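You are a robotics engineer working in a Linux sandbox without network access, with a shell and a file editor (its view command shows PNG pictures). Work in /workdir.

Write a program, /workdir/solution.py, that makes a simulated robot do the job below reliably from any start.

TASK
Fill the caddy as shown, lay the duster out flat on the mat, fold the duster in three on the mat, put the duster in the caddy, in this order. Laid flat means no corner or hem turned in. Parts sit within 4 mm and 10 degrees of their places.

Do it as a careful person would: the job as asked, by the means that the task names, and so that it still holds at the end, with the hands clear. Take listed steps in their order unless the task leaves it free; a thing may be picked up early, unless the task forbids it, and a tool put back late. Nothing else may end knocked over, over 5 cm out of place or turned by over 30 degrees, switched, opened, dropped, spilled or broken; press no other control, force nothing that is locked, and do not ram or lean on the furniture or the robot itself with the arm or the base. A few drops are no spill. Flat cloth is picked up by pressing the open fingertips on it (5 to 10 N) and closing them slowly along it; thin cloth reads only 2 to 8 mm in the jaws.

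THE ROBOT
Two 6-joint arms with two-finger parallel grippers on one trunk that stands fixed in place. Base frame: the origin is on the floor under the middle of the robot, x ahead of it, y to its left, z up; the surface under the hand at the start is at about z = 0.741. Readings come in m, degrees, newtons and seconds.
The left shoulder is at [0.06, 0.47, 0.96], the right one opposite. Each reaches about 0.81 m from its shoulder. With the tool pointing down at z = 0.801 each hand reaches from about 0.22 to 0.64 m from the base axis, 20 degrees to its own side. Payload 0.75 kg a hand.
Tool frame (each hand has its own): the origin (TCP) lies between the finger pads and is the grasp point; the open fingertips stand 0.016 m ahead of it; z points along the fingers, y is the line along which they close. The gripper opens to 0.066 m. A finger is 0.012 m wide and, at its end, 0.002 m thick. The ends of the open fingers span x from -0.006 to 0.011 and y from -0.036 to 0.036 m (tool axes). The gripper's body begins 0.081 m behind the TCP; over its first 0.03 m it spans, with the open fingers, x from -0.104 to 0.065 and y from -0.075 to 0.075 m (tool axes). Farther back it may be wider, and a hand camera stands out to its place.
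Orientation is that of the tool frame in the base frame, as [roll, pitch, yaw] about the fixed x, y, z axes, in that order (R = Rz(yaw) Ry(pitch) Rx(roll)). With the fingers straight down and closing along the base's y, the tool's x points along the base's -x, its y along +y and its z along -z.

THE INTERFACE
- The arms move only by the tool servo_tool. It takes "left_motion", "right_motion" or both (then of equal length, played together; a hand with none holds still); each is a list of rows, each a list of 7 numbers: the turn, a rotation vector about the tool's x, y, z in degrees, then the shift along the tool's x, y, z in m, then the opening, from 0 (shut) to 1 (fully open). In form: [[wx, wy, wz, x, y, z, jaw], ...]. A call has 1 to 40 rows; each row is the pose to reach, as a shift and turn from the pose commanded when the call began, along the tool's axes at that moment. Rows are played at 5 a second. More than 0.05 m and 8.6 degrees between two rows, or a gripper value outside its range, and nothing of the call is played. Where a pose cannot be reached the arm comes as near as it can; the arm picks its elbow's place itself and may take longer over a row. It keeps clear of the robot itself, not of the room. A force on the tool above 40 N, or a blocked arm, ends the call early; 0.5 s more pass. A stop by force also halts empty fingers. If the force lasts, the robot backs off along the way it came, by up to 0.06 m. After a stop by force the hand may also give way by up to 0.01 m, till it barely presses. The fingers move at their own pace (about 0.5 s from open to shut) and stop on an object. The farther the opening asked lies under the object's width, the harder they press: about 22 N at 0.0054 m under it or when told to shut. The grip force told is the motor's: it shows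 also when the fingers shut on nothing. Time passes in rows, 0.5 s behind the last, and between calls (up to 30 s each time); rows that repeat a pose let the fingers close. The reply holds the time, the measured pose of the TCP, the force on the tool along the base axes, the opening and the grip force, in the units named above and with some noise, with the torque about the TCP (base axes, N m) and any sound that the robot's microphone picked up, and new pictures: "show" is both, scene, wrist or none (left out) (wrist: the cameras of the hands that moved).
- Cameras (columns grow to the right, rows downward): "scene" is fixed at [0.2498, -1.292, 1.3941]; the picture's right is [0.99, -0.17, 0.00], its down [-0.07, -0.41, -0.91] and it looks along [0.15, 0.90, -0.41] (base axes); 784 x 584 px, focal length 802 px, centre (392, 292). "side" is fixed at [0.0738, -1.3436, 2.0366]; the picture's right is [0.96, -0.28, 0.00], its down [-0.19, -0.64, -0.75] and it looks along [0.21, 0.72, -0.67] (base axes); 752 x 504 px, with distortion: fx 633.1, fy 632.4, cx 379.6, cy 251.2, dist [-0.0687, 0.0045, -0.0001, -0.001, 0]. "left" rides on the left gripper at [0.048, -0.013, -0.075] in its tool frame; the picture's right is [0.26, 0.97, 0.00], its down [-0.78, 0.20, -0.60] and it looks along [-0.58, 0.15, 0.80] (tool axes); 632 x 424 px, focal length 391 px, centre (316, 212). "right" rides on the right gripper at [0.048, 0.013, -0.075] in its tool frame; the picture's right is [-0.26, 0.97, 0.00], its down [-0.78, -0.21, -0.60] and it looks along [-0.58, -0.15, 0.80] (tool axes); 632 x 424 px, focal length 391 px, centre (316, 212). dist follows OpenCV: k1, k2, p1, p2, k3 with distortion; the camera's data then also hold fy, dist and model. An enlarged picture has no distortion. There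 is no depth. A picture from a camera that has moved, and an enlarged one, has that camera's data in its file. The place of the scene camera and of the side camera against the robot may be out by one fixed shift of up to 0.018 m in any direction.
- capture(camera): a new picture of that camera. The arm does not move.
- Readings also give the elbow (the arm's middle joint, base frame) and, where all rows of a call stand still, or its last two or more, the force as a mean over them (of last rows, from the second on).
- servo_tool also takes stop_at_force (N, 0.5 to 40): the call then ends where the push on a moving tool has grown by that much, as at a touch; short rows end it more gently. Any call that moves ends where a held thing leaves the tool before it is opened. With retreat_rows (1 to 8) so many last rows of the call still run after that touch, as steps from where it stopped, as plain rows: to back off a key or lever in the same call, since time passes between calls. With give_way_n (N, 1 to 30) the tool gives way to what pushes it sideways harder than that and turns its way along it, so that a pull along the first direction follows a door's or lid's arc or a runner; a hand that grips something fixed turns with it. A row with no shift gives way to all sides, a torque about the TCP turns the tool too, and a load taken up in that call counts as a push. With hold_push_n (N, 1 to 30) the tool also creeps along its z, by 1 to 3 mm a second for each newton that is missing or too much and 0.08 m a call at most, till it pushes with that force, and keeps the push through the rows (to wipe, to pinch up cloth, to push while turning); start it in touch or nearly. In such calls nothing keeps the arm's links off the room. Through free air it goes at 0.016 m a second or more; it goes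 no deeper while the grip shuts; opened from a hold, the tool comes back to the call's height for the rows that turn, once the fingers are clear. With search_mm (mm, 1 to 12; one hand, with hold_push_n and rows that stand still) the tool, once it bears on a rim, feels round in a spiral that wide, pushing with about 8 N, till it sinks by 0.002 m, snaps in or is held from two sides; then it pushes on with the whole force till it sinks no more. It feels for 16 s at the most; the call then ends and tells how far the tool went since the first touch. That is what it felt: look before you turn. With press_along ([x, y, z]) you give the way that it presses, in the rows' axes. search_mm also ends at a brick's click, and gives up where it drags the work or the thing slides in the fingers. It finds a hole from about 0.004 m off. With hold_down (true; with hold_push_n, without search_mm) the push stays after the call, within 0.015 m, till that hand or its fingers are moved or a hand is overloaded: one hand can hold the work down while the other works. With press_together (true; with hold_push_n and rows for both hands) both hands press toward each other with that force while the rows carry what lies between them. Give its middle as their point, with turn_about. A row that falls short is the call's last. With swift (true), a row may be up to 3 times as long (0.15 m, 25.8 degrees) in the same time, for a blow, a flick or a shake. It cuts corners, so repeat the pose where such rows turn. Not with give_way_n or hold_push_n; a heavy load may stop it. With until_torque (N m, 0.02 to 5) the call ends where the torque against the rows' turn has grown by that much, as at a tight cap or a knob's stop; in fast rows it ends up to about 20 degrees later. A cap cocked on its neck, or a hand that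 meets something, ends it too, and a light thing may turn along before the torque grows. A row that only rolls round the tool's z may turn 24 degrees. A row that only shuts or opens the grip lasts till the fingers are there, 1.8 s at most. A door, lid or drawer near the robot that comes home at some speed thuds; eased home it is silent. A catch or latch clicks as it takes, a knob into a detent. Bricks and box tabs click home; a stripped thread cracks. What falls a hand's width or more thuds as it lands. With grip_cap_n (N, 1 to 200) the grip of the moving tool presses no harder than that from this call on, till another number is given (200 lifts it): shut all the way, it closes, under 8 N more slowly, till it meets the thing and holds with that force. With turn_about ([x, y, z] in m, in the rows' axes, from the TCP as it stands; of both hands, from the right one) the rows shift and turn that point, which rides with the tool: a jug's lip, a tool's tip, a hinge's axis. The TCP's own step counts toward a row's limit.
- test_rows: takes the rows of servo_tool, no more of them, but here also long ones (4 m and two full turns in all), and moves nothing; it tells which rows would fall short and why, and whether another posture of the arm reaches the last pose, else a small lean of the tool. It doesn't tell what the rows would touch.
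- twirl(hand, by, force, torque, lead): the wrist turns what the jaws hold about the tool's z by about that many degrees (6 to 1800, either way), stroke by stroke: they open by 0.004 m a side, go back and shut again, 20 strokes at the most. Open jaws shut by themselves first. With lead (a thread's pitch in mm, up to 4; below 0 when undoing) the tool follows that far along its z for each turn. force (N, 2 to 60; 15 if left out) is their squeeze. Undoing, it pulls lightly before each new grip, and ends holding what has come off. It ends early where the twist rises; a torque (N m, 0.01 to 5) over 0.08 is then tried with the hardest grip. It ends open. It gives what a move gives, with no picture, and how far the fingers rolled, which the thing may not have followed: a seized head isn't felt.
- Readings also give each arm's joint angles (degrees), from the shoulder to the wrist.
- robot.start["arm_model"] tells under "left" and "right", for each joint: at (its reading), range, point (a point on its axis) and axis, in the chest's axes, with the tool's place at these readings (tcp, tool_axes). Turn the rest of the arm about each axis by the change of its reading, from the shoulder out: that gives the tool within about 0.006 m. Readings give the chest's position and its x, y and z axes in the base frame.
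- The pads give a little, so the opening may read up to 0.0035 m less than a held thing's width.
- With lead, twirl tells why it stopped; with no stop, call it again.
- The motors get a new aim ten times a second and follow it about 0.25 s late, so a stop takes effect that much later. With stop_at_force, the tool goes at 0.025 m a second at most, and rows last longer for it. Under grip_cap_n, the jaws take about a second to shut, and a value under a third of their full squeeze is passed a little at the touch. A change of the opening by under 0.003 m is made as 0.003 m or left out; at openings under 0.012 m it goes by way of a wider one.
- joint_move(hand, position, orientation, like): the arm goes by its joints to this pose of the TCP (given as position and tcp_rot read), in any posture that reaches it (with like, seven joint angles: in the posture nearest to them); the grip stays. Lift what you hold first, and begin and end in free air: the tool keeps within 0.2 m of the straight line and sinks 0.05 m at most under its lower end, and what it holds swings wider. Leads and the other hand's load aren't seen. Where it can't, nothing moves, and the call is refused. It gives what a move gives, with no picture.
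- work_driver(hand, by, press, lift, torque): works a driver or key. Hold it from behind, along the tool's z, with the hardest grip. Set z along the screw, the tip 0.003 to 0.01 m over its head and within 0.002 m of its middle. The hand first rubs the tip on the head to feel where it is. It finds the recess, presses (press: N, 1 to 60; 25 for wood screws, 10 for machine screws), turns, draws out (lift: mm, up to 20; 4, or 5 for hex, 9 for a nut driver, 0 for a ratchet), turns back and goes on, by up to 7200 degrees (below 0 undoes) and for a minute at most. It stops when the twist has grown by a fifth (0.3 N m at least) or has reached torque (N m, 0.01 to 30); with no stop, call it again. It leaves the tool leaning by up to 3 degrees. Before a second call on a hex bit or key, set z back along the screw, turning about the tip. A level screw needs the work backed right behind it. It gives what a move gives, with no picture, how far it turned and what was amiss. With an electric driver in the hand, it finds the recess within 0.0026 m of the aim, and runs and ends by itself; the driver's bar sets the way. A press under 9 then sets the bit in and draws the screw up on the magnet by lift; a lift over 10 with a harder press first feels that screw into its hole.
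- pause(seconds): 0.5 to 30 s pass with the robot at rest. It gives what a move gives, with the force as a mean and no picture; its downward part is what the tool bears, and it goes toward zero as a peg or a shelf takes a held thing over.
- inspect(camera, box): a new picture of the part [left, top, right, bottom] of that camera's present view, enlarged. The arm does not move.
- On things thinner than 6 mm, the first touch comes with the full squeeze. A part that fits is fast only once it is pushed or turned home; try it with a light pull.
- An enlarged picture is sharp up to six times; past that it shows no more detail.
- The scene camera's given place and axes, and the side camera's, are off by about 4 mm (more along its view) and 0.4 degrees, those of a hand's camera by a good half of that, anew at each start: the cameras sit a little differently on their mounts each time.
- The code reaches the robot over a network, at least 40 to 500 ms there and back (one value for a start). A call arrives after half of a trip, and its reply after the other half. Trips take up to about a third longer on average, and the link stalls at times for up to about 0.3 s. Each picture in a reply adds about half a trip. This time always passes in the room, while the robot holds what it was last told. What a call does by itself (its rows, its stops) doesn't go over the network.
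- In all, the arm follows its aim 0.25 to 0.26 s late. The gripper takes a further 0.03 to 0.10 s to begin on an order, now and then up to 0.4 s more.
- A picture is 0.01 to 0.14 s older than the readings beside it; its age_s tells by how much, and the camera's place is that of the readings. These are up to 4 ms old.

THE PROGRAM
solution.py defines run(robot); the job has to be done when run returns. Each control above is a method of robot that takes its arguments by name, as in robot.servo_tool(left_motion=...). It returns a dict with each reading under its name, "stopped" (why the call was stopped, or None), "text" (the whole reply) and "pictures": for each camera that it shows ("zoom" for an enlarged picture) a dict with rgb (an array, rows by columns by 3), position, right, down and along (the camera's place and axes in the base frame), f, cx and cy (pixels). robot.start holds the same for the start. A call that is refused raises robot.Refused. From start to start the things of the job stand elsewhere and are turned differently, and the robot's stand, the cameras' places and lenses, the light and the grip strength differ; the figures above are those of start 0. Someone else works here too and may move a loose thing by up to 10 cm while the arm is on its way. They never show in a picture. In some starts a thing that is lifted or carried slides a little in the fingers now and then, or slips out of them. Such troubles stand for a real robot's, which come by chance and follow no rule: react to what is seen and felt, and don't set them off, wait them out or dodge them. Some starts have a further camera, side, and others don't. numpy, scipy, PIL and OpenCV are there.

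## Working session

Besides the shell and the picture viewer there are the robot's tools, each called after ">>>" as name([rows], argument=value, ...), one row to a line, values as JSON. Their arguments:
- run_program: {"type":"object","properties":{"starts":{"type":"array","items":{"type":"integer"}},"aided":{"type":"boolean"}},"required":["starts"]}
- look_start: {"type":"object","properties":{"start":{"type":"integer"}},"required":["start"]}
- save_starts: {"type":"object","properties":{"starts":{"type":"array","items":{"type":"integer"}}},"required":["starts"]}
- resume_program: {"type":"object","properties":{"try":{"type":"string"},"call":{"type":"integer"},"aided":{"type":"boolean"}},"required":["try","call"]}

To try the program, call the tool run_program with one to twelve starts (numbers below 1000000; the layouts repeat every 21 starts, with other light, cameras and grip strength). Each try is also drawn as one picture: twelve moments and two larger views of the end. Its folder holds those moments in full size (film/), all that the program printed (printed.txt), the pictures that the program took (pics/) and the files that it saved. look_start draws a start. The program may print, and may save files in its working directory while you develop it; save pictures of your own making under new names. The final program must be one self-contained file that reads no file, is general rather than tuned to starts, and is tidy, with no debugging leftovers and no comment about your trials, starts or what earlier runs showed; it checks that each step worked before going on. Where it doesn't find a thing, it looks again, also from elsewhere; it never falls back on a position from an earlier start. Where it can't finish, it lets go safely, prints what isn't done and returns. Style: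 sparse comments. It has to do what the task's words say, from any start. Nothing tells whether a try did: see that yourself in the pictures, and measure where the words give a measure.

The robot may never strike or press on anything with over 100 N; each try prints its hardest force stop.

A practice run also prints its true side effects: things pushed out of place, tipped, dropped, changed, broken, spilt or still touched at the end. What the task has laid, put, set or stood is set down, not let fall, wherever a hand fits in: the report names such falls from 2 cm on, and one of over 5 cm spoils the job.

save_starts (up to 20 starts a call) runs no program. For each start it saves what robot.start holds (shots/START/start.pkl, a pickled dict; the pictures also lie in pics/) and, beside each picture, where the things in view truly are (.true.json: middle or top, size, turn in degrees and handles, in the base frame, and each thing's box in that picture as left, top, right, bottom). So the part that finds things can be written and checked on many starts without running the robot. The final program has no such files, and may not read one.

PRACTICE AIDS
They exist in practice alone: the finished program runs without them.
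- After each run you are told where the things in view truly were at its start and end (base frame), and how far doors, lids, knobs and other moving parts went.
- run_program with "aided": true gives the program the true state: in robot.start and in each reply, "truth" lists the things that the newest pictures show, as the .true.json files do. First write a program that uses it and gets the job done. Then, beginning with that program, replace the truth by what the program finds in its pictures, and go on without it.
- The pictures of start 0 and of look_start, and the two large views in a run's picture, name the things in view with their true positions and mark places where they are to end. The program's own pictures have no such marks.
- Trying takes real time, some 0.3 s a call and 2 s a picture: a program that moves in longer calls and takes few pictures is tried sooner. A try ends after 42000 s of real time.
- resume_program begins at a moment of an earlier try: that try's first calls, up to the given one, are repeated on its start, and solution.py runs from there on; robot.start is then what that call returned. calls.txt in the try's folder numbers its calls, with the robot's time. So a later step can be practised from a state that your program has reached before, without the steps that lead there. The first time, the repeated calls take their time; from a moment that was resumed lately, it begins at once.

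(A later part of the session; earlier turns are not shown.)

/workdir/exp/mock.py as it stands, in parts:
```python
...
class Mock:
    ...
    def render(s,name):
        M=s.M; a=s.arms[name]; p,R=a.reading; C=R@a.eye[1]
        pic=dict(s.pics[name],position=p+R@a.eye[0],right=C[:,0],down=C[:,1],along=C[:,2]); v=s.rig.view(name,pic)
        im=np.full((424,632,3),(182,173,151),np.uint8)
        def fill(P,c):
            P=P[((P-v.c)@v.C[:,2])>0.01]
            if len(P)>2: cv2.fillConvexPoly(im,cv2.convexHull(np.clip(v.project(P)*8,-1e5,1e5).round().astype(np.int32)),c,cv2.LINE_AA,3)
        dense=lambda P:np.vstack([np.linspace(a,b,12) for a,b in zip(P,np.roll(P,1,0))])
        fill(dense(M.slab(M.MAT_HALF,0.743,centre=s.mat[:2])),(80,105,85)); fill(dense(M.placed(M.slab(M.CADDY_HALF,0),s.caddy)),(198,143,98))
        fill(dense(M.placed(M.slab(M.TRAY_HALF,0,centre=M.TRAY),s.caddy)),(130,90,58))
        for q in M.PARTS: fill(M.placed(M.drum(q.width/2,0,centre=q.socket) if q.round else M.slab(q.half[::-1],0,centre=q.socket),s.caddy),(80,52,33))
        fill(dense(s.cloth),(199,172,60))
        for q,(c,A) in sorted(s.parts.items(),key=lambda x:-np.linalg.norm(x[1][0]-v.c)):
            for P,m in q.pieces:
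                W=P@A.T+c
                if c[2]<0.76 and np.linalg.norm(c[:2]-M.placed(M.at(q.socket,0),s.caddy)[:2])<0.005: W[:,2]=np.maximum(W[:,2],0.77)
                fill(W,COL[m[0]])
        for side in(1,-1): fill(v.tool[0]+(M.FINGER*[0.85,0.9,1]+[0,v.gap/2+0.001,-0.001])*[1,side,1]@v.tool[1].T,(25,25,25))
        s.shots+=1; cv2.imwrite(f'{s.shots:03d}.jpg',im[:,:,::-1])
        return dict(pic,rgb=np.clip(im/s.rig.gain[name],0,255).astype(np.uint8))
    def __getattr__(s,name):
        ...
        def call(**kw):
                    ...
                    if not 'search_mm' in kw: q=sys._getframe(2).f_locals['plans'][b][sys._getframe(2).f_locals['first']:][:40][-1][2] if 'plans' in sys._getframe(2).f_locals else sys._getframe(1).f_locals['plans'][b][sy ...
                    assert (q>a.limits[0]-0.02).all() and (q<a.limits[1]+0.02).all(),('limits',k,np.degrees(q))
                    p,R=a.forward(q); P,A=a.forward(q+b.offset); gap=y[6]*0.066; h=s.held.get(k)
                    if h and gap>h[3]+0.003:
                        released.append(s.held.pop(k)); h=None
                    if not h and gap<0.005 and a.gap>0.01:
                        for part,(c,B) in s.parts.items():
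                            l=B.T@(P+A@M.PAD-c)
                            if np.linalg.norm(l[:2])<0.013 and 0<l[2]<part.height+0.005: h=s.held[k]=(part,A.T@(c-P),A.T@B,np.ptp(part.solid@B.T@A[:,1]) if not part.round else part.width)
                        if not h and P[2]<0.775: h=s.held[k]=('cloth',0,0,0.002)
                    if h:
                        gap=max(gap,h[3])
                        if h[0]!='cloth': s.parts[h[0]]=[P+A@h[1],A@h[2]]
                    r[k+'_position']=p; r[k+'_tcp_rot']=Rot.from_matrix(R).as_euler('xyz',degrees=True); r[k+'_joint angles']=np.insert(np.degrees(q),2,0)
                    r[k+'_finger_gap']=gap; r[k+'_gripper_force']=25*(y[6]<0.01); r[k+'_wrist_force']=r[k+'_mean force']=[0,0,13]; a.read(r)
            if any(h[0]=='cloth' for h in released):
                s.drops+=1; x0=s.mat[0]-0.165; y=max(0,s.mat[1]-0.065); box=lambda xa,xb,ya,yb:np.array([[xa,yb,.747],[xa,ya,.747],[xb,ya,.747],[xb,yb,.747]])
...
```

```bash
cd /workdir && sed -i 's/q.width\/2/q.half[0]/; s/part.width)/2*part.half[1])/' exp/mock.py && for a in "runs/014_start19 64" runs/017_start46; do python exp/mock.py $a; done; cut -c1-170 /tmp/mock/x_start46/notes.txt | grep -v "carried\|grasp\|shut\|down" | head -70
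```

```text
done
[298 t=416]  duster [[0.44, 0.455, 0.74], [0.43, 0.176, 0.744], [0.714, 0.167, 0.741], [0.718, 0.447, 0.741]] 1.0 0.746
[299 t=418] end
 calls 281 shots 48 sim 418 cpu 15
done
[305 t=429]  duster [[0.43, 0.59, 0.741], [0.438, 0.312, 0.744], [0.721, 0.32, 0.741], [0.71, 0.599, 0.741]] 1.0 0.744
[306 t=431] end
 calls 288 shots 51 sim 431 cpu 16
[18 t=22] note oil bottle [(0.44, ([0.353, 0.45 , 0.74 , 180. ]), 0)] ('TRUE', ([3., 0.]), 'z', 0, 0.74, 'tilt', 0, '')
[18 t=22] note dark stick [(0.64, ([0.286, 0.3 , 0.74 , 180. ]), 0)] ('TRUE', ([1., 1.]), 'z', 0, 0.74, 'tilt', 0, '')
[18 t=22] note pale stick [(0.62, ([0.423, 0.43 , 0.74 , 180. ]), 0)] ('TRUE', ([2., -1.]), 'z', 0, 0.74, 'tilt', 0, '')
[18 t=22] note cork block [(0.48, ([0.442, 0.508, 0.74 , 232.5 ]), 0)] ('TRUE', ([3., 1.]), 'z', -1, 0.741, 'tilt', 0, (-0.5))
[18 t=22] note beeswax tin [(0.54, ([0.363, 0.569, 0.74 , 180. ]), 0)] ('TRUE', ([2., 1.]), 'z', 0, 0.74, 'tilt', 0, '')
[18 t=22] caddy 0.86 [0.5093 -0.2533 0.77 5. ] None
[18 t=22] checkpoint survey
[20 t=24] note oil bottle [(0.7, ([0.354, 0.451, 0.74 , 180. ]), 0)] ('TRUE', ([4., 1.]), 'z', 0, 0.74, 'tilt', 0, '')
[22 t=25] note oil bottle [(0.68, ([0.354, 0.451, 0.74 , 180. ]), 0)] ('TRUE', ([4., 1.]), 'z', 0, 0.74, 'tilt', 0, '')
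[33 t=46] note oil bottle [(0.7, ([0.341, -0. , 0.743, 180. ]), 0)] ('TRUE', ([-9., -450.]), 'z', 3, 0.74, 'tilt', 0, '')
[35 t=47] note oil bottle [(0.58, ([0.342, 0. , 0.743, 180. ]), 0)] ('TRUE', ([-9., -450.]), 'z', 3, 0.74, 'tilt', 0, '')
[38 t=51] offset 23.0 59 [-0.8773 0. -36.8906] fit 0.69 [0. 0.] ('TRUE', ([-9., -450.]), 'z', 3, 0.74, 'tilt', 0, '')
[41 t=55] local caddy 0.61 [6. 0.4 0. 0.1] ('TRUE', ([243., -591.]), 'z', 52, 0.74, 'tilt', 0, '')
[54 t=71] TRY oil bo 23.0 IN 19.5 f10(0.0,6.5,9.4|13) f10(0.0,6.5,3.8|13) d10(0.0,6.5,1.9|13) d10(0.0,6.5,-0.1|13) d10(0.0,6.5,-2.0|13) d10(0.0,6.5,-4.0|13) s10(0.0,-3.5,
[57 t=75] view right 3.0
[59 t=77] caddy 0.75 [0.5148 -0.2529 0.77 5. ] [0.5153 -0.2529 0.77 5.1 ]
[59 t=77] seated oil bottle 0.13 -0.0 ('TRUE', ([276., -625.]), 'z', 14, 0.74, 'tilt', 0, '')
[59 t=77] view right -2.7
[61 t=79] caddy 0.75 [0.5148 -0.2532 0.77 5. ] [0.5148 -0.2529 0.77 5. ]
[61 t=79] seated oil bottle 0.36 0.01 ('TRUE', ([276., -625.]), 'z', 14, 0.74, 'tilt', 0, '')
[63 t=81] note dark stick [(0.63, ([0.288, 0.3 , 0.74 , 180. ]), 0)] ('TRUE', ([3., 1.]), 'z', 0, 0.74, 'tilt', 0, '')
[65 t=83] note dark stick [(0.62, ([0.289, 0.3 , 0.74 , 180. ]), 0)] ('TRUE', ([4., 1.]), 'z', 0, 0.74, 'tilt', 0, '')
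[76 t=102] note dark stick [(0.76, ([0.341, 0. , 0.743, 180. ]), 0)] ('TRUE', ([56., -299.]), 'z', 3, 0.74, 'tilt', 0, '')
[78 t=104] note dark stick [(0.76, ([0.342, 0.001, 0.743, 180. ]), 0)] ('TRUE', ([56., -299.]), 'z', 3, 0.74, 'tilt', 0, '')
[81 t=107] offset 10.0 59 [-2.4049 0. -36.5166] fit 0.6 [0. 0.] ('TRUE', ([56., -299.]), 'z', 3, 0.74, 'tilt', 0, '')
[84 t=111] local caddy 0.66 [0.2 0.2 0. 0.1] ('TRUE', ([260., -451.]), 'z', 52, 0.74, 'tilt', 0, '')
[98 t=128] TRY dark s 10.0 IN 17.9 f16(0.0,6.5,9.9|13) f16(0.0,6.5,4.9|13) d16(0.0,6.5,3.1|13) d16(0.0,6.5,1.3|13) d16(0.0,6.5,-0.4|13) d16(0.0,6.5,-2.2|13) d16(0.0,6.5,-
[101 t=132] view right 3.0
[103 t=134] caddy 0.71 [0.5147 -0.253 0.77 5. ] [0.515 -0.253 0.77 5.1 ]
[103 t=134] seated dark stick 0.38 0.3 ('TRUE', ([277., -480.]), 'z', 14, 0.74, 'tilt', 0, '')
[105 t=136] note pale stick [(0.65, ([0.425, 0.432, 0.74 , 180. ]), 0)] ('TRUE', ([4., 1.]), 'z', 0, 0.74, 'tilt', 0, '')
[107 t=138] note pale stick [(0.65, ([0.425, 0.432, 0.74 , 180. ]), 0)] ('TRUE', ([4., 1.]), 'z', 0, 0.74, 'tilt', 0, '')
[118 t=157] note pale stick [(0.69, ([0.342, 0. , 0.743, 180. ]), 0)] ('TRUE', ([-80., -431.]), 'z', 3, 0.74, 'tilt', 0, '')
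[120 t=159] note pale stick [(0.69, ([0.342, 0. , 0.743, 180. ]), 0)] ('TRUE', ([-80., -431.]), 'z', 3, 0.74, 'tilt', 0, '')
[123 t=162] offset 0.0 59 [-3.4999 0. -36. ] fit 0.54 [-0.2 0.3] ('TRUE', ([-80., -431.]), 'z', 3, 0.74, 'tilt', 0, '')
[126 t=166] local caddy 0.63 [0. 0. 0. -0.2] ('TRUE', ([81., -587.]), 'z', 52, 0.74, 'tilt', 0, '')
[141 t=184] TRY pale s 0.0 IN 18.0 f16(0.0,6.5,10.3|13) f16(0.0,6.5,5.7|13) d16(0.0,6.5,4.0|13) d16(0.0,6.5,2.4|13) d16(0.0,6.5,0.8|13) d16(0.0,6.5,-0.9|13) d16(0.0,6.5,-
[144 t=188] view right 3.0
[146 t=190] caddy 0.67 [0.5147 -0.253 0.77 5.1 ] [0.5147 -0.253 0.77 4.8 ]
[146 t=190] seated pale stick 0.24 0.17 ('TRUE', ([91., -616.]), 'z', 14, 0.74, 'tilt', 0, '')
[148 t=192] note cork block [(0.64, ([0.443, 0.508, 0.74 , 233. ]), 0)] ('TRUE', ([4., 1.]), 'z', -1, 0.741, 'tilt', 0, (0.0))
[150 t=194] note cork block [(0.64, ([0.443, 0.508, 0.74 , 233. ]), 0)] ('TRUE', ([4., 1.]), 'z', -1, 0.741, 'tilt', 0, (0.0))
[161 t=216] note cork block [(0.68, ([0.342, -0. , 0.743, 149. ]), 0)] ('TRUE', ([-98., -507.]), 'z', 2, 0.741, 'tilt', 0, (-84.0))
[163 t=217] note cork block [(0.68, ([0.342, 0. , 0.743, 149. ]), 0)] ('TRUE', ([-98., -507.]), 'z', 2, 0.741, 'tilt', 0, (-84.0))
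[166 t=220] offset 0.0 59 [-3.5 0. -36. ] fit 0.65 [-0.2 0.3] ('TRUE', ([-98., -507.]), 'z', 2, 0.741, 'tilt', 0, (-84.0))
[169 t=225] local caddy 0.61 [0.4 0.4 0. 0. ] ('TRUE', ([6., -654.]), 'z', 51, 0.741, 'tilt', 0, (42.1))
[186 t=244] TRY cork b 0.0 IN 17.8 f8(0.0,6.5,10.8|13) f8(0.0,6.5,6.5|13) d8(0.0,6.5,5.0|13) d8(0.0,6.5,3.5|13) d8(0.0,6.5,2.1|13) d8(0.0,6.5,0.6|13) d8(0.0,6.5,-0.9|13) 
[189 t=248] view right 3.0
[191 t=250] caddy 0.62 [0.5146 -0.2528 0.77 5.1 ] [0.5151 -0.2526 0.77 5.1 ]
[191 t=250] seated cork block 0.4 0.18 ('TRUE', ([18., -697.]), 'z', 13, 0.741, 'tilt', 0, (42.1))
[193 t=252] note beeswax tin [(0.77, ([0.365, 0.569, 0.74 , 180. ]), 0)] ('TRUE', ([4., 1.]), 'z', 0, 0.74, 'tilt', 0, '')
[195 t=254] note beeswax tin [(0.77, ([0.365, 0.569, 0.74 , 180. ]), 0)] ('TRUE', ([4., 1.]), 'z', 0, 0.74, 'tilt', 0, '')
[206 t=274] note beeswax tin [(0.37, ([0.342, 0. , 0.743, 180. ]), 0)] ('TRUE', ([-20., -568.]), 'z', 3, 0.74, 'tilt', 0, '')
[208 t=276] note beeswax tin [(0.38, ([0.342, 0. , 0.743, 180. ]), 0)] ('TRUE', ([-20., -568.]), 'z', 3, 0.74, 'tilt', 0, '')
[211 t=279] offset 0.0 59 [-3.4999 0. -36. ] fit 0.43 [0. 0.] ('TRUE', ([-20., -568.]), 'z', 3, 0.74, 'tilt', 0, '')
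[214 t=283] local caddy 0.59 [0.4 0.2 0. 0. ] ('TRUE', ([16., -720.]), 'z', 52, 0.74, 'tilt', 0, '')
[231 t=302] TRY beeswa 0.0 IN 17.0 f8(0.0,6.5,11.3|13) f8(0.0,6.5,7.5|13) f8(0.0,6.5,3.8|13) d8(0.0,6.5,2.5|13) d8(0.0,6.5,1.2|13) d8(0.0,6.5,-0.1|13) d8(0.0,6.5,-1.4|13)
[234 t=306] view right 3.0
[236 t=308] caddy 0.58 [0.5148 -0.2529 0.77 5.1 ] [0.515 -0.2526 0.77 5.1 ]
[236 t=308] seated beeswax tin 0.52 0.3 ('TRUE', ([28., -764.]), 'z', 14, 0.74, 'tilt', 0, '')
[236 t=308] checkpoint filled
[236 t=308] view left -9.8
[238 t=310] see 1.034 0.92 [0.2892 0.2845] [([0.438, 0.312]), ([0.723, 0.319]), ([0.712, 0.599]), ([0.43 , 0.591])]
[238 t=310]  duster [[0.43, 0.59, 0.741], [0.438, 0.312, 0.744], [0.721, 0.32, 0.741], [0.71, 0.599, 0.741]] 1.0 0.744
[240 t=313] corner [0.4383 0.3123] 47 [(([0.001, 0.001]), 47)]
[244 t=320] pinch [(0.002, 25.0)]
[248 t=328] view left -6.0
[248 t=328] view right -17.7
[251 t=331] see 0.883 1.0 [0.2636 0.2623] [([0.395, -0.039]), ([0.656, -0.04 ]), ([0.655, 0.221]), ([0.396, 0.22 ])]
[251 t=331]  duster [[0.43, 0.59, 0.741], [0.438, 0.312, 0.744], [0.721, 0.32, 0.741], [0.71, 0.599, 0.741]] 1.0 0.744
```

>>> run_program(starts=[100,101,102,103,104,105,106,107,108,109,110,111], aided=true)

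```text
start 100: the program ran to its end; ended at 511 s after 350 calls; force stops 0; side effects: none; picture: runs/019_start100/film.png
truly, at the start (base frame, m): caddy middle [0.535, -0.302, 0.755], turned -85.0 degrees; beeswax tin middle [0.497, 0.37, 0.757], turned 126.0 degrees; cork rubbing block middle [0.456, 0.465, 0.758], turned -60.0 degrees; pale filler stick middle [0.392, 0.466, 0.765], turned 135.0 degrees; dark filler stick middle [0.411, 0.355, 0.765], turned -60.0 degrees; small oil bottle middle [0.369, 0.41, 0.781], turned -8.0 degrees; duster middle [0.634, 0.428, 0.752], its own corners [[0.513, 0.531, 0.741], [0.562, 0.31, 0.746], [0.733, 0.361, 0.742], [0.726, 0.53, 0.742]], 51% lying open; mat top [0.54, 0.065, 0.743], turned -90.0 degrees; caddy top [0.538, -0.334, 0.746], turned -85.0 degrees; leaflet middle [0.869, 0.27, 0.873], turned -90.0 degrees
truly, at the end (base frame, m): caddy middle [0.531, -0.31, 0.755], turned -83.0 degrees; beeswax tin middle [0.403, -0.257, 0.771], turned 36.0 degrees; cork rubbing block middle [0.471, -0.25, 0.772], turned -83.0 degrees; pale filler stick middle [0.526, -0.242, 0.779], turned 34.0 degrees; dark filler stick middle [0.576, -0.236, 0.779], turned -145.0 degrees; small oil bottle middle [0.64, -0.228, 0.795], turned -99.0 degrees; duster middle [0.526, -0.344, 0.75], its own corners [[0.671, -0.305, 0.751], [0.405, -0.308, 0.764], [0.394, -0.389, 0.747], [0.656, -0.362, 0.747]], 35% lying open; mat top [0.54, 0.065, 0.743], turned -90.0 degrees; caddy top [0.534, -0.342, 0.746], turned -83.0 degrees; forked post middle [0.43, -0.511, 0.75], turned 0.0 degrees; model leg middle [0.41, -0.617, 0.768], turned -93.0 degrees; model slat middle [0.598, -0.45, 0.745], turned 0.0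 degrees; model leg middle [0.418, -0.683, 0.768], turned -88.0 degrees; crest rail middle [0.598, -0.506, 0.747], turned 0.0 degrees; cherry plank middle [0.598, -0.56, 0.752], turned 0.0 degrees
the duster's corner is not where it was
the duster's corner is not where it was
the duster's corner is not where it was
done

start 101: the program ran to its end; ended at 431 s after 315 calls; force stops 0; side effects: none; picture: runs/019_start101/film.png
truly, at the start (base frame, m): caddy middle [0.495, -0.401, 0.755], turned -89.0 degrees; beeswax tin middle [0.311, 0.356, 0.757], turned 91.0 degrees; cork rubbing block middle [0.38, 0.299, 0.758], turned -93.0 degrees; pale filler stick middle [0.296, 0.048, 0.765], turned 66.0 degrees; dark filler stick middle [0.388, 0.412, 0.765], turned -123.0 degrees; small oil bottle middle [0.438, 0.292, 0.781], turned 58.0 degrees; duster middle [0.589, 0.279, 0.742], its own corners [[0.438, 0.409, 0.741], [0.449, 0.142, 0.744], [0.726, 0.147, 0.754], [0.716, 0.425, 0.741]], 100% lying open; mat top [0.49, -0.035, 0.743], turned -90.0 degrees; caddy top [0.495, -0.433, 0.746], turned -89.0 degrees
truly, at the end (base frame, m): caddy middle [0.485, -0.409, 0.755], turned -87.0 degrees; beeswax tin middle [0.348, -0.002, 0.76], turned 57.0 degrees; cork rubbing block middle [0.43, -0.344, 0.772], turned 92.0 degrees; pale filler stick middle [0.486, -0.341, 0.779], turned 5.0 degrees; dark filler stick middle [0.536, -0.338, 0.779], turned 135.0 degrees; small oil bottle middle [0.6, -0.336, 0.795], turned -31.0 degrees; duster middle [0.589, 0.279, 0.742], its own corners [[0.438, 0.409, 0.741], [0.449, 0.142, 0.744], [0.726, 0.147, 0.754], [0.716, 0.425, 0.741]], 100% lying open; mat top [0.49, -0.035, 0.743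], turned -90.0 degrees; caddy top [0.486, -0.441, 0.746], turned -87.0 degrees; forked post middle [0.38, -0.611, 0.75], turned 0.0 degrees; model slat middle [0.548, -0.55, 0.745], turned 0.0 degrees; model leg middle [0.36, -0.717, 0.768], turned -93.0 degrees; crest rail middle [0.548, -0.606, 0.747], turned 0.0 degrees
the beeswax tin is not where it was
the beeswax tin is not where it was
the beeswax tin is not where it was
the beeswax tin is not where it was
the beeswax tin is not where it was
the beeswax tin is not where it was
the beeswax tin is not where it was
the beeswax tin is not in the caddy; not done: fill the caddy, lay the duster flat, fold the duster, put the duster in the caddy

start 102: the program ran to its end; ended at 455 s after 348 calls; force stops 0; side effects: none; picture: runs/019_start102/film.png
truly, at the start (base frame, m): caddy middle [0.507, -0.416, 0.755], turned -91.0 degrees; beeswax tin middle [0.449, 0.296, 0.757], turned 118.0 degrees; cork rubbing block middle [0.337, 0.372, 0.758], turned -78.0 degrees; pale filler stick middle [0.37, 0.242, 0.765], turned -157.0 degrees; dark filler stick middle [0.363, 0.296, 0.765], turned -167.0 degrees; small oil bottle middle [0.31, 0.281, 0.781], turned -166.0 degrees; duster middle [0.592, 0.274, 0.743], its own corners [[0.444, 0.41, 0.742], [0.444, 0.143, 0.744], [0.724, 0.134, 0.749], [0.726, 0.415, 0.748]], 98% lying open; mat top [0.49, -0.035, 0.743], turned -90.0 degrees; caddy top [0.507, -0.448, 0.746], turned -91.0 degrees
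truly, at the end (base frame, m): caddy middle [0.504, -0.419, 0.755], turned -90.0 degrees; beeswax tin middle [0.383, -0.35, 0.771], turned 24.0 degrees; cork rubbing block middle [0.452, -0.351, 0.772], turned 90.0 degrees; pale filler stick middle [0.508, -0.351, 0.779], turned 121.0 degrees; dark filler stick middle [0.558, -0.351, 0.779], turned 105.0 degrees; small oil bottle middle [0.622, -0.351, 0.795], turned 99.0 degrees; duster middle [0.493, 0.062, 0.744], its own corners [[0.309, 0.149, 0.744], [0.407, -0.095, 0.76], [0.668, -0.026, 0.744], [0.577, 0.24, 0.742]], 100% lying open; mat top [0.49, -0.035, 0.743], turned -90.0 degrees; caddy top [0.504, -0.451, 0.746], turned -90.0 degrees; forked post middle [0.38, -0.611, 0.75], turned 0.0 degrees; model slat middle [0.548, -0.55, 0.745], turned 0.0 degrees; model leg middle [0.36, -0.717, 0.768], turned -93.0 degrees; crest rail middle [0.548, -0.606, 0.747], turned 0.0 degrees
the hands would meet
the hands would meet
the hands would meet
the hands would meet
the hands would meet
the hands would meet
the hands would meet
the hands would meet
the hands would meet
the hands would meet
the hands would meet
the hands would meet
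the hands would meet
the hands would meet
the hands would meet
the hands would meet
the hands would meet
the hands would meet
the hands would meet
the duster could not be brought further; not done: lay the duster flat, fold the duster, put the duster in the caddy

start 103: the program ran to its end; ended at 605 s after 382 calls; force stops 0; side effects: none; picture: runs/019_start103/film.png
truly, at the start (base frame, m): caddy middle [0.525, -0.418, 0.755], turned -90.0 degrees; beeswax tin middle [0.372, 0.385, 0.757], turned 88.0 degrees; cork rubbing block middle [0.409, 0.317, 0.758], turned 162.0 degrees; pale filler stick middle [0.292, 0.088, 0.765], turned -67.0 degrees; dark filler stick middle [0.307, 0.228, 0.765], turned 31.0 degrees; small oil bottle middle [0.351, 0.305, 0.781], turned 4.0 degrees; duster middle [0.579, 0.309, 0.741], its own corners [[0.44, 0.455, 0.74], [0.43, 0.176, 0.744], [0.714, 0.167, 0.741], [0.718, 0.447, 0.741]], 100% lying open; mat top [0.49, -0.035, 0.743], turned -90.0 degrees; caddy top [0.525, -0.45, 0.746], turned -90.0 degrees
truly, at the end (base frame, m): caddy middle [0.524, -0.422, 0.755], turned -88.0 degrees; beeswax tin middle [0.402, -0.357, 0.771], turned -22.0 degrees; cork rubbing block middle [0.471, -0.356, 0.772], turned 91.0 degrees; pale filler stick middle [0.526, -0.353, 0.779], turned -133.0 degrees; dark filler stick middle [0.576, -0.353, 0.779], turned -38.0 degrees; small oil bottle middle [0.64, -0.351, 0.795], turned -81.0 degrees; duster middle [0.512, -0.459, 0.752], its own corners [[0.658, -0.445, 0.762], [0.416, -0.441, 0.784], [0.379, -0.481, 0.747], [0.629, -0.412, 0.747]], 37% lying open; mat top [0.49, -0.035, 0.743], turned -90.0 degrees; caddy top [0.525, -0.454, 0.746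], turned -88.0 degrees; forked post middle [0.38, -0.611, 0.75], turned 0.0 degrees; model slat middle [0.548, -0.55, 0.745], turned 0.0 degrees; crest rail middle [0.548, -0.606, 0.747], turned 0.0 degrees
the cork block is not where it was
the beeswax tin is not in the hand
the beeswax tin is not in the hand
the hands would meet
done

start 104: the program ran to its end; ended at 583 s after 351 calls; force stops 0; side effects: none; picture: runs/019_start104/film.png
truly, at the start (base frame, m): caddy middle [0.496, -0.414, 0.755], turned -91.0 degrees; beeswax tin middle [0.309, 0.28, 0.757], turned -20.0 degrees; cork rubbing block middle [0.439, 0.361, 0.759], turned -8.0 degrees; pale filler stick middle [0.359, 0.349, 0.765], turned 167.0 degrees; dark filler stick middle [0.442, 0.309, 0.766], turned -122.0 degrees; small oil bottle middle [0.406, 0.236, 0.781], turned -40.0 degrees; duster middle [0.576, 0.289, 0.741], its own corners [[0.43, 0.431, 0.741], [0.431, 0.157, 0.744], [0.712, 0.149, 0.741], [0.713, 0.429, 0.741]], 100% lying open; mat top [0.49, -0.035, 0.743], turned -90.0 degrees; caddy top [0.496, -0.446, 0.746], turned -91.0 degrees; leaflet middle [0.819, 0.17, 0.873], turned -90.0 degrees
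truly, at the end (base frame, m): caddy middle [0.493, -0.419, 0.755], turned -89.0 degrees; beeswax tin middle [0.371, -0.351, 0.771], turned -98.0 degrees; cork rubbing block middle [0.44, -0.351, 0.772], turned -90.0 degrees; pale filler stick middle [0.496, -0.351, 0.779], turned 71.0 degrees; dark filler stick middle [0.547, -0.35, 0.779], turned 176.0 degrees; small oil bottle middle [0.611, -0.349, 0.795], turned -122.0 degrees; duster middle [0.489, -0.444, 0.75], its own corners [[0.637, -0.403, 0.764], [0.37, -0.397, 0.761], [0.362, -0.483, 0.751], [0.574, -0.444, 0.747]], 39% lying open; mat top [0.49, -0.035, 0.743], turned -90.0 degrees; caddy top [0.493, -0.451, 0.746], turned -89.0 degrees; forked post middle [0.38, -0.611, 0.75], turned 0.0 degrees
the beeswax tin is not in the hand
crash

start 105: the program ran to its end; ended at 560 s after 335 calls; force stops 0; side effects: none; picture: runs/019_start105/film.png
truly, at the start (base frame, m): caddy middle [0.471, -0.412, 0.755], turned -93.0 degrees; beeswax tin middle [0.324, 0.375, 0.757], turned -14.0 degrees; cork rubbing block middle [0.424, 0.381, 0.758], turned 55.0 degrees; pale filler stick middle [0.43, 0.326, 0.765], turned -123.0 degrees; dark filler stick middle [0.293, 0.109, 0.765], turned 13.0 degrees; small oil bottle middle [0.322, 0.284, 0.781], turned -58.0 degrees; duster middle [0.59, 0.303, 0.742], its own corners [[0.45, 0.453, 0.74], [0.44, 0.173, 0.744], [0.722, 0.158, 0.741], [0.733, 0.436, 0.743]], 100% lying open; mat top [0.49, -0.035, 0.743], turned -90.0 degrees; caddy top [0.469, -0.444, 0.746], turned -93.0 degrees
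truly, at the end (base frame, m): caddy middle [0.465, -0.419, 0.755], turned -92.0 degrees; beeswax tin middle [0.347, -0.347, 0.771], turned -113.0 degrees; cork rubbing block middle [0.415, -0.349, 0.772], turned -92.0 degrees; pale filler stick middle [0.471, -0.351, 0.779], turned 169.0 degrees; dark filler stick middle [0.521, -0.352, 0.779], turned -48.0 degrees; small oil bottle middle [0.585, -0.354, 0.795], turned -142.0 degrees; duster middle [0.455, -0.459, 0.749], its own corners [[0.602, -0.417, 0.752], [0.341, -0.403, 0.774], [0.315, -0.47, 0.753], [0.581, -0.506, 0.747]], 38% lying open; mat top [0.49, -0.035, 0.743], turned -90.0 degrees; caddy top [0.464, -0.451, 0.746], turned -92.0 degrees; forked post middle [0.38, -0.611, 0.75], turned 0.0 degrees; model slat middle [0.548, -0.55, 0.745], turned 0.0 degrees; model leg middle [0.36, -0.717, 0.768], turned -93.0 degrees; crest rail middle [0.548, -0.606, 0.747], turned 0.0 degrees
done

start 106: the program ran to its end; ended at 560 s after 341 calls; force stops 0; side effects: none; picture: runs/019_start106/film.png
truly, at the start (base frame, m): caddy middle [0.428, -0.366, 0.755], turned -91.0 degrees; beeswax tin middle [0.372, 0.317, 0.757], turned -152.0 degrees; cork rubbing block middle [0.358, 0.399, 0.758], turned 89.0 degrees; pale filler stick middle [0.318, 0.439, 0.765], turned 110.0 degrees; dark filler stick middle [0.273, 0.319, 0.765], turned -7.0 degrees; small oil bottle middle [0.281, 0.382, 0.781], turned -141.0 degrees; duster middle [0.534, 0.378, 0.752], its own corners [[0.413, 0.481, 0.741], [0.462, 0.26, 0.746], [0.633, 0.311, 0.742], [0.626, 0.48, 0.742]], 51% lying open; mat top [0.44, 0.015, 0.743], turned -90.0 degrees; caddy top [0.428, -0.398, 0.746],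 turned -91.0 degrees; leaflet middle [0.769, 0.22, 0.873], turned -90.0 degrees
truly, at the end (base frame, m): caddy middle [0.426, -0.375, 0.755], turned -90.0 degrees; beeswax tin middle [0.307, -0.306, 0.771], turned 114.0 degrees; cork rubbing block middle [0.374, -0.306, 0.772], turned -91.0 degrees; pale filler stick middle [0.431, -0.306, 0.779], turned -4.0 degrees; dark filler stick middle [0.48, -0.307, 0.779], turned -93.0 degrees; small oil bottle middle [0.545, -0.306, 0.795], turned 122.0 degrees; duster middle [0.409, -0.413, 0.75], its own corners [[0.552, -0.373, 0.757], [0.292, -0.359, 0.764], [0.27, -0.429, 0.747], [0.532, -0.453, 0.747]], 38% lying open; mat top [0.44, 0.015, 0.743], turned -90.0 degrees; caddy top [0.426, -0.407, 0.746], turned -90.0 degrees; forked post middle [0.33, -0.561, 0.75], turned 0.0 degrees; model slat middle [0.498, -0.5, 0.745], turned 0.0 degrees; crest rail middle [0.498, -0.556, 0.747], turned 0.0 degrees; model leg middle [0.31, -0.667, 0.768], turned -93.0 degrees; cherry plank middle [0.498, -0.61, 0.752], turned 0.0 degrees; model leg middle [0.318, -0.733, 0.768], turned -88.0 degrees; dark plank middle [0.498, -0.653, 0.752], turned 0.0 degrees
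the cork block is not where it was
done

start 107: the program ran to its end; ended at 321 s after 204 calls; force stops 0; side effects: bed plank3 was pushed out of place; bed slat5 was pushed out of place; bed crest was pushed out of place; picture: runs/019_start107/film.png
truly, at the start (base frame, m): caddy middle [0.431, -0.354, 0.755], turned -91.0 degrees; beeswax tin middle [0.295, 0.369, 0.757], turned -100.0 degrees; cork rubbing block middle [0.305, 0.453, 0.758], turned -177.0 degrees; pale filler stick middle [0.378, 0.318, 0.765], turned 72.0 degrees; dark filler stick middle [0.311, 0.298, 0.765], turned 113.0 degrees; small oil bottle middle [0.364, 0.408, 0.781], turned 61.0 degrees; duster middle [0.534, 0.378, 0.752], its own corners [[0.413, 0.481, 0.741], [0.462, 0.26, 0.746], [0.633, 0.311, 0.742], [0.626, 0.48, 0.742]], 51% lying open; mat top [0.44, 0.015, 0.743], turned -90.0 degrees; caddy top [0.431, -0.386, 0.746], turned -91.0 degrees; leaflet middle [0.769, 0.22, 0.873], turned -90.0 degrees
truly, at the end (base frame, m): caddy middle [0.356, -0.432, 0.755], turned -135.0 degrees; beeswax tin middle [0.295, 0.369, 0.757], turned -100.0 degrees; cork rubbing block middle [0.305, 0.453, 0.758], turned -177.0 degrees; pale filler stick middle [0.378, 0.318, 0.765], turned 72.0 degrees; dark filler stick middle [0.311, 0.298, 0.765], turned 113.0 degrees; small oil bottle middle [0.337, -0.061, 0.758], turned 90.0 degrees; duster middle [0.534, 0.378, 0.752], its own corners [[0.413, 0.481, 0.741], [0.462, 0.26, 0.746], [0.633, 0.311, 0.742], [0.626, 0.48, 0.742]], 51% lying open; mat top [0.44, 0.015, 0.743], turned -90.0 degrees; caddy top [0.333, -0.454, 0.746], turned -135.0 degrees; forked post middle [0.313, -0.577, 0.75],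 turned 24.0 degrees; model leg middle [0.31, -0.667, 0.768], turned -93.0 degrees; model slat middle [0.455, -0.618, 0.745], turned 9.0 degrees; crest rail middle [0.477, -0.64, 0.747], turned 9.0 degrees; model leg middle [0.318, -0.733, 0.768], turned -88.0 degrees; cherry plank middle [0.493, -0.661, 0.752], turned 9.0 degrees; dark plank middle [0.499, -0.672, 0.752], turned 9.0 degrees
the oil bottle did not go in
the oil bottle is not where it was
the oil bottle lies the other way round
the oil bottle is not where it was
the oil bottle is not where it was
the oil bottle is not where it was
the oil bottle lies the other way round
the oil bottle is not in the caddy; not done: fill the caddy, lay the duster flat, fold the duster, put the duster in the caddy

start 108: the program ran to its end; ended at 491 s after 325 calls; force stops 0; side effects: none; picture: runs/019_start108/film.png
truly, at the start (base frame, m): caddy middle [0.425, -0.35, 0.755], turned -87.0 degrees; beeswax tin middle [0.327, 0.356, 0.757], turned -75.0 degrees; cork rubbing block middle [0.395, 0.435, 0.758], turned 137.0 degrees; pale filler stick middle [0.427, 0.336, 0.765], turned 91.0 degrees; dark filler stick middle [0.429, 0.278, 0.765], turned -4.0 degrees; small oil bottle middle [0.274, 0.291, 0.781], turned 145.0 degrees; duster middle [0.534, 0.378, 0.752], its own corners [[0.413, 0.481, 0.741], [0.462, 0.26, 0.746], [0.633, 0.311, 0.742], [0.626, 0.48, 0.742]], 51% lying open; mat top [0.44, 0.015, 0.743], turned -90.0 degrees; caddy top [0.427, -0.382, 0.746], turned -87.0 degrees; leaflet middle [0.769, 0.22, 0.873], turned -90.0 degrees
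truly, at the end (base frame, m): caddy middle [0.422, -0.358, 0.755], turned -85.0 degrees; beeswax tin middle [0.296, -0.3, 0.771], turned -168.0 degrees; cork rubbing block middle [0.364, -0.294, 0.772], turned 94.0 degrees; pale filler stick middle [0.42, -0.289, 0.779], turned -4.0 degrees; dark filler stick middle [0.47, -0.285, 0.779], turned -92.0 degrees; small oil bottle middle [0.534, -0.279, 0.795], turned 69.0 degrees; duster middle [0.413, -0.385, 0.753], its own corners [[0.543, -0.328, 0.756], [0.287, -0.355, 0.775], [0.294, -0.435, 0.747], [0.517, -0.397, 0.746]], 35% lying open; mat top [0.44, 0.015, 0.743], turned -90.0 degrees; caddy top [0.424, -0.389, 0.746], turned -85.0 degrees; forked post middle [0.33, -0.561, 0.75], turned 0.0 degrees; model slat middle [0.498, -0.5, 0.745], turned 0.0 degrees; crest rail middle [0.498, -0.556, 0.747], turned 0.0 degrees; model leg middle [0.31, -0.667, 0.768], turned -93.0 degrees; cherry plank middle [0.498, -0.61, 0.752], turned 0.0 degrees; dark plank middle [0.498, -0.653, 0.752], turned 0.0 degrees; model leg middle [0.318, -0.733, 0.768], turned -88.0 degrees
done

start 109: the program ran to its end; ended at 464 s after 334 calls; force stops 0; side effects: none; picture: runs/019_start109/film.png
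truly, at the start (base frame, m): caddy middle [0.515, -0.253, 0.755], turned -85.0 degrees; beeswax tin middle [0.365, 0.569, 0.757], turned -173.0 degrees; cork rubbing block middle [0.443, 0.508, 0.759], turned -127.0 degrees; pale filler stick middle [0.425, 0.432, 0.765], turned 39.0 degrees; dark filler stick middle [0.289, 0.3, 0.765], turned -56.0 degrees; small oil bottle middle [0.354, 0.451, 0.781], turned 31.0 degrees; duster middle [0.579, 0.453, 0.741], its own corners [[0.43, 0.59, 0.741], [0.438, 0.312, 0.744], [0.721, 0.32, 0.741], [0.71, 0.599, 0.741]], 100% lying open; mat top [0.49, 0.115, 0.743], turned -90.0 degrees; caddy top [0.518, -0.285, 0.746], turned -85.0 degrees
truly, at the end (base frame, m): caddy middle [0.507, -0.266, 0.755], turned -82.0 degrees; beeswax tin middle [0.379, -0.215, 0.771], turned 58.0 degrees; cork rubbing block middle [0.446, -0.205, 0.772], turned 97.0 degrees; pale filler stick middle [0.502, -0.198, 0.779], turned -67.0 degrees; dark filler stick middle [0.552, -0.191, 0.779], turned -128.0 degrees; small oil bottle middle [0.615, -0.181, 0.795], turned -74.0 degrees; duster middle [0.503, -0.304, 0.749], its own corners [[0.628, -0.243, 0.758], [0.371, -0.277, 0.76], [0.371, -0.348, 0.752], [0.64, -0.34, 0.747]], 36% lying open; mat top [0.49, 0.115, 0.743], turned -90.0 degrees; caddy top [0.512, -0.297, 0.746], turned -82.0 degrees
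crash

start 110: the program ran to its end; ended at 530 s after 473 calls; force stops 0; side effects: none; picture: runs/019_start110/film.png
truly, at the start (base frame, m): caddy middle [0.456, -0.353, 0.755], turned -90.0 degrees; beeswax tin middle [0.279, 0.394, 0.757], turned -93.0 degrees; cork rubbing block middle [0.391, 0.412, 0.758], turned -155.0 degrees; pale filler stick middle [0.342, 0.356, 0.765], turned -103.0 degrees; dark filler stick middle [0.369, 0.461, 0.765], turned 94.0 degrees; small oil bottle middle [0.395, 0.309, 0.781], turned 165.0 degrees; duster middle [0.539, 0.307, 0.743], its own corners [[0.41, 0.464, 0.741], [0.379, 0.205, 0.744], [0.656, 0.151, 0.741], [0.681, 0.429, 0.762]], 98% lying open; mat top [0.44, 0.015, 0.743], turned -90.0 degrees; caddy top [0.456, -0.385, 0.746], turned -90.0 degrees
truly, at the end (base frame, m): caddy middle [0.444, -0.365, 0.755], turned -88.0 degrees; beeswax tin middle [0.321, -0.302, 0.771], turned 169.0 degrees; cork rubbing block middle [0.39, -0.299, 0.772], turned 92.0 degrees; pale filler stick middle [0.445, -0.297, 0.779], turned 160.0 degrees; dark filler stick middle [0.495, -0.295, 0.779], turned 10.0 degrees; small oil bottle middle [0.559, -0.292, 0.795], turned 75.0 degrees; duster middle [0.416, -0.011, 0.744], its own corners [[0.279, 0.134, 0.747], [0.277, -0.13, 0.76], [0.548, -0.155, 0.744], [0.558, 0.124, 0.744]], 100% lying open; mat top [0.44, 0.015, 0.743], turned -90.0 degrees; caddy top [0.445, -0.397, 0.746], turned -88.0 degrees; forked post middle [0.33, -0.561, 0.75], turned 0.0 degrees; model slat middle [0.498, -0.5, 0.745], turned 0.0 degrees; crest rail middle [0.498, -0.556, 0.747], turned 0.0 degrees; model leg middle [0.31, -0.667, 0.768], turned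 -93.0 degrees; cherry plank middle [0.498, -0.61, 0.752], turned 0.0 degrees; dark plank middle [0.498, -0.653, 0.752], turned 0.0 degrees; model leg middle [0.318, -0.733, 0.768], turned -88.0 degrees
no corner of the duster shows
no corner of the duster shows
the duster's corner is not where it was
no corner of the duster shows
no corner of the duster shows
no corner of the duster shows
no corner of the duster shows
the duster's corner is not where it was
no corner of the duster shows
no corner of the duster shows
the duster's corner is not where it was
no corner of the duster shows
no corner of the duster shows
no corner of the duster shows
no corner of the duster shows
no corner of the duster shows
no corner of the duster shows
the duster's corner is not where it was
the duster could not be brought further; not done: fold the duster, put the duster in the caddy

start 111: the program ran to its end; ended at 585 s after 321 calls; force stops 0; side effects: none; picture: runs/019_start111/film.png
truly, at the start (base frame, m): caddy middle [0.456, -0.354, 0.755], turned -86.0 degrees; beeswax tin middle [0.359, 0.306, 0.757], turned 98.0 degrees; cork rubbing block middle [0.376, 0.382, 0.758], turned -84.0 degrees; pale filler stick middle [0.285, 0.343, 0.765], turned -25.0 degrees; dark filler stick middle [0.299, 0.466, 0.765], turned -80.0 degrees; small oil bottle middle [0.31, 0.399, 0.781], turned 162.0 degrees; duster middle [0.534, 0.378, 0.752], its own corners [[0.413, 0.481, 0.741], [0.462, 0.26, 0.746], [0.633, 0.311, 0.742], [0.626, 0.48, 0.742]], 51% lying open; mat top [0.44, 0.015, 0.743], turned -90.0 degrees; caddy top [0.459, -0.386, 0.746], turned -86.0 degrees
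truly, at the end (base frame, m): caddy middle [0.458, -0.361, 0.755], turned -84.0 degrees; beeswax tin middle [0.331, -0.305, 0.771], turned 11.0 degrees; cork rubbing block middle [0.399, -0.299, 0.772], turned 96.0 degrees; pale filler stick middle [0.455, -0.293, 0.779], turned -111.0 degrees; dark filler stick middle [0.505, -0.287, 0.779], turned 166.0 degrees; small oil bottle middle [0.568, -0.28, 0.795], turned 66.0 degrees; duster middle [0.445, -0.381, 0.751], its own corners [[0.583, -0.33, 0.757], [0.325, -0.368, 0.77], [0.329, -0.432, 0.747], [0.57, -0.381, 0.747]], 36% lying open; mat top [0.44, 0.015, 0.743], turned -90.0 degrees; caddy top [0.461, -0.393, 0.746], turned -84.0 degrees; forked post middle [0.33, -0.561, 0.75], turned 0.0 degrees; model slat middle [0.498, -0.5, 0.745], turned 0.0 degrees; model leg middle [0.31, -0.667, 0.768], turned -93.0 degrees; crest rail middle [0.498, -0.556, 0.747], turned 0.0 degrees; cherry plank middle [0.498, -0.61, 0.752], turned 0.0 degrees; model leg middle [0.318, -0.733, 0.768], turned -88.0 degrees; dark plank middle [0.498, -0.653, 0.752], turned 0.0 degrees
done
```

```bash
cd /workdir && for s in 104 109; do grep CRASH runs/019_start$s/notes.txt | cut -c1-900 | tail -c 600; done; echo; cut -c1-420 runs/019_start107/notes.txt | sed -n '8,42p'
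```

```text
, in tuck outline = Outline(sights, tray, (0.3, 0.25), CADDY_TOP + 0.002, ("duster",)) File "solution.py", line 1415, in __init__ mask = ndimage.binary_fill_holes(largest(tidy(share > 0.4 * np.maximum(free, 1), 5, 3))) ~~~~^^^^^^^^^^^^^^^^^^^^^^^^^^^^^^^^^^^^^^^^^ File "solution.py", line 421, in tidy mask = cv2.morphologyEx(mask, how, cv2.getStructuringElement(cv2.MORPH_ELLIPSE, (size, size))) cv2.error: OpenCV(4.12.0) :-1: error: (-5:Bad argument) in function 'morphologyEx' > Overload resolution failed: > - src is not a numpy , neither a scalar > - Expected Ptr<cv::UMat> for argument 'src' 
, in tuck outline = Outline(sights, tray, (0.3, 0.25), CADDY_TOP + 0.002, ("duster",)) File "solution.py", line 1415, in __init__ mask = ndimage.binary_fill_holes(largest(tidy(share > 0.4 * np.maximum(free, 1), 5, 3))) ~~~~^^^^^^^^^^^^^^^^^^^^^^^^^^^^^^^^^^^^^^^^^ File "solution.py", line 421, in tidy mask = cv2.morphologyEx(mask, how, cv2.getStructuringElement(cv2.MORPH_ELLIPSE, (size, size))) cv2.error: OpenCV(4.12.0) :-1: error: (-5:Bad argument) in function 'morphologyEx' > Overload resolution failed: > - src is not a numpy , neither a scalar > - Expected Ptr<cv::UMat> for argument 'src' 

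[20 t=31] note oil bottle [(0.35, ([0.365, 0.406, 0.74 , 180. ]), 0)] ('TRUE', ([0., -1.]), 'z', 0, 0.74, 'tilt', 0, '')
[22 t=32] note oil bottle [(0.32, ([0.365, 0.407, 0.74 , 180. ]), 0)] ('TRUE', ([-0., -0.]), 'z', 0, 0.74, 'tilt', 0, '')
[23 t=35] grasp left p [0.3682 0.4058 0.7761] err [0.1 -0.2 0.1] [-0.1 -0.1 -0.1] F [1.9 -0.7 5. ] gap 0.044 0.1
[24 t=37] shut left p [0.3677 0.4063 0.775 ] err [-0.4 0.3 -1. ] [-0.1 0. -0.3] F [0.4 -0.6 4.2] gap 0.0286 33.0
[25 t=39] carried left p [0.3644 0.4069 0.835 ] err [-3.3 0.7 -3. ] [0. 0.6 -0.3] F [-3.5 0.6 -8.5] gap 0.0286 32.9
[26 t=43] carried left p [0.3362 -0.0018 0.7865] err [4.6 0.8 0.5] [0.5 -0.8 -0.1] F [3.1 -4.8 3.7] gap 0.0286 33.3
[27 t=44] down left p [0.3349 0.0001 0.7783] err [3.3 2.7 0.3] [0.8 -0.6 -0.4] F [2.3 -1.9 9.3] gap 0.0286 33.1
[33 t=54] note oil bottle [(0.37, ([0.334, 0.005, 0.743, 180. ]), 0)] ('TRUE', ([0., 1.]), 'z', 0, 0.743, 'tilt', 0, '')
[36 t=56] note oil bottle [(0.34, ([0.334, 0.005, 0.743, 180. ]), 0)] ('TRUE', ([0., 1.]), 'z', 0, 0.743, 'tilt', 0, '')
[40 t=62] grasp right p [0.3362 0.0081 0.7795] err [0.4 0.3 0.5] [0.1 0.2 -0.2] F [-10. -16.3 3.4] gap 0.044 0.0
[41 t=63] shut right p [0.337 0.0096 0.7793] err [1.2 1.7 0.3] [0.4 0.1 -0.3] F [-0.7 -1.1 5.2] gap 0.0286 32.9
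[42 t=63] offset 0.0 60 [-5.7498 0. -36.2801] fit 0.21 [0.3 0.2] ('TRUE', ([0., 0.]), 'z', 0, 0.743, 'tilt', 0, '')
[43 t=66] carried right p [0.3387 0.0099 0.832 ] err [1.8 0.1 3.7] [-0. 0.1 -0.3] F [-2.3 -3.1 -6.8] gap 0.0286 32.5
[44 t=69] carried right p [0.5465 -0.2466 0.8252] err [-2.7 4.3 -3.1] [0.8 0.4 -0.1] F [19.3 10.6 -4.5] gap 0.0286 32.8
[45 t=69] local caddy 0.51 [-0.4 -3.6 0. -1.7] ('TRUE', ([1., 1.]), 'z', 36, 0.753, 'tilt', 2, '')
[60 t=92] TRY oil bo 0.0 OUT 0.0 f10(-1.7,11.2,9.7|5) f10(-1.1,10.2,9.4|10) f10(0.4,9.8,9.5|15) f10(1.0,9.6,9.5|15) s10(3.1,-4.1,9.7|14) d10(3.1,-4.3,9.7|14) s10(5.0,-7.2,9.6|13) d10(5.0,-7.4,9.6|12) s10(3.8,-9.3,9.6|12) d10(3.0,-10.5,9.4|12) s10(7.7,-11.2,9.3|14) d10(7.7,-11.3,9.3|13) s10(3.1,-11.2,9.5|12) d10(3.1,-11.4,9.5|15) (0.738, 'tilt', 20, '')
[61 t=93] carried right p [0.5602 -0.3098 0.8304] err [-0.6 -3.1 -3.9] [-0.1 0.6 -0.3] F [-10. -3.7 0.8] gap 0.027 28.1
[62 t=95] carried right p [0.554 -0.2599 0.827 ] err [2.2 -1.8 -1.3] [-0.2 -0.2 -0.1] F [20.6 8.9 -2.4] gap 0.027 28.2
[63 t=95] local caddy 0.13 [6.2 6.6 0. 1.7] ('TRUE', ([3., -1.]), 'z', 41, 0.75, 'tilt', 12, '')
[64 t=97] carried right p [0.5541 -0.2638 0.9359] err [2.3 -5.8 -0.4] [-0.1 0. -0.5] F [-3.6 -1.2 -6.9] gap 0.027 27.8
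[65 t=97] caddy 0.67 [0.4151 -0.3866 0.77 -16. ] [0.4316 -0.3579 0.77 -2.5 ]
[66 t=100] carried right p [0.5561 -0.3156 0.8275] err [0.8 2. -0.8] [0.4 -0.2 0.2] F [6. 2. 4.5] gap 0.0274 28.9
[67 t=100] local caddy 0.54 [-0.8 -2. 0. -0.2] ('TRUE', ([2., -2.]), 'z', 42, 0.749, 'tilt', 13, '')
[83 t=125] TRY oil bo 0.0 OUT 0.0 f10(-3.4,11.1,10.9|3) f10(-0.7,8.6,9.0|9) f10(1.6,8.0,8.9|12) f10(2.8,7.8,8.9|15) f10(2.9,7.7,8.9|14) s10(-0.5,0.4,8.9|12) d10(-0.5,-0.0,8.9|14) s10(2.2,-3.8,8.8|13) d10(2.1,-3.9,8.7|13) s10(0.3,-5.7,8.7|12) d10(0.1,-5.7,8.7|11) s10(4.0,-7.2,8.4|11) d10(3.9,-7.4,8.4|13) s10(1.6,-7.9,8.5|13) d10(0.6,-8.4,8.3|12) (0.739, 'tilt', 24, '')
[84 t=126] carried right p [0.5485 -0.3666 0.8297] err [-2.1 -1.9 -4.6] [0.1 0.7 -0.4] F [-11.1 -1.4 -4.1] gap 0.0272 28.2
[85 t=128] carried right p [0.5553 -0.3227 0.8266] err [0.6 -2.7 -1.7] [-0.5 -0.1 0.3] F [19. 5.3 -2.9] gap 0.0272 28.9
[86 t=128] local caddy 0.14 [-4.4 -5.8 0. -1.1] ('TRUE', ([4., -2.]), 'z', 39, 0.751, 'tilt', 16, '')
[87 t=130] carried right p [0.5544 -0.3249 0.9355] err [-0.3 -4.8 -0.8] [-0.6 -0.2 0. ] F [-2.8 -0.5 -7.2] gap 0.0272 28.0
[88 t=130] caddy 0.67 [0.3915 -0.4126 0.77 -29.2 ] [0.4143 -0.3886 0.77 -16.2 ]
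[89 t=133] carried right p [0.5456 -0.3765 0.8294] err [1.8 1. 1.1] [-0.1 -0.3 0.3] F [5.5 1.7 5.2] gap 0.0274 29.2
[90 t=133] local caddy 0.56 [-0.8 -1. 0. -0.5] ('TRUE', ([3., -3.]), 'z', 41, 0.752, 'tilt', 17, '')
[110 t=163] TRY oil bo 0.0 OUT 6.3 f10(-3.8,8.8,8.3|5) f10(-0.5,7.3,8.1|10) f10(1.4,7.5,8.0|12) f10(2.1,7.3,7.9|16) s10(1.7,3.6,7.9|14) d10(1.7,3.4,7.9|14) s10(2.6,-1.7,7.7|12) d10(2.6,-1.8,7.7|16) s10(1.5,-4.5,7.4|13) d10(1.5,-4.6,7.4|12) s10(5.7,-5.9,5.8|10) d10(6.5,-6.2,5.6|15) d5(9.6,-5.1,5.1|16) d0(10.8,-4.2,5.4|16) d0(11.0,-4.6,5.3|16) s0(9.6,-6.7,5.0|16) d0(11.6,-6.8,4.3|15) s0(11.8,-9.4,2.1|12) d0(12.1,-9.6,1
[111 t=165] carried right p [0.537 -0.431 0.8306] err [-1.2 -2. -3.6] [-0.3 0.6 0.2] F [-15.5 -0.8 0.4] gap 0.0274 29.4
[111 t=165] MISHAP the oil bottle did not go in
[112 t=166] carried right p [0.5371 -0.4312 0.8297] err [0.4 0. -4.6] [-0.1 0.4 -0.1] F [18.1 2.6 0.5] gap 0.0274 29.0
```

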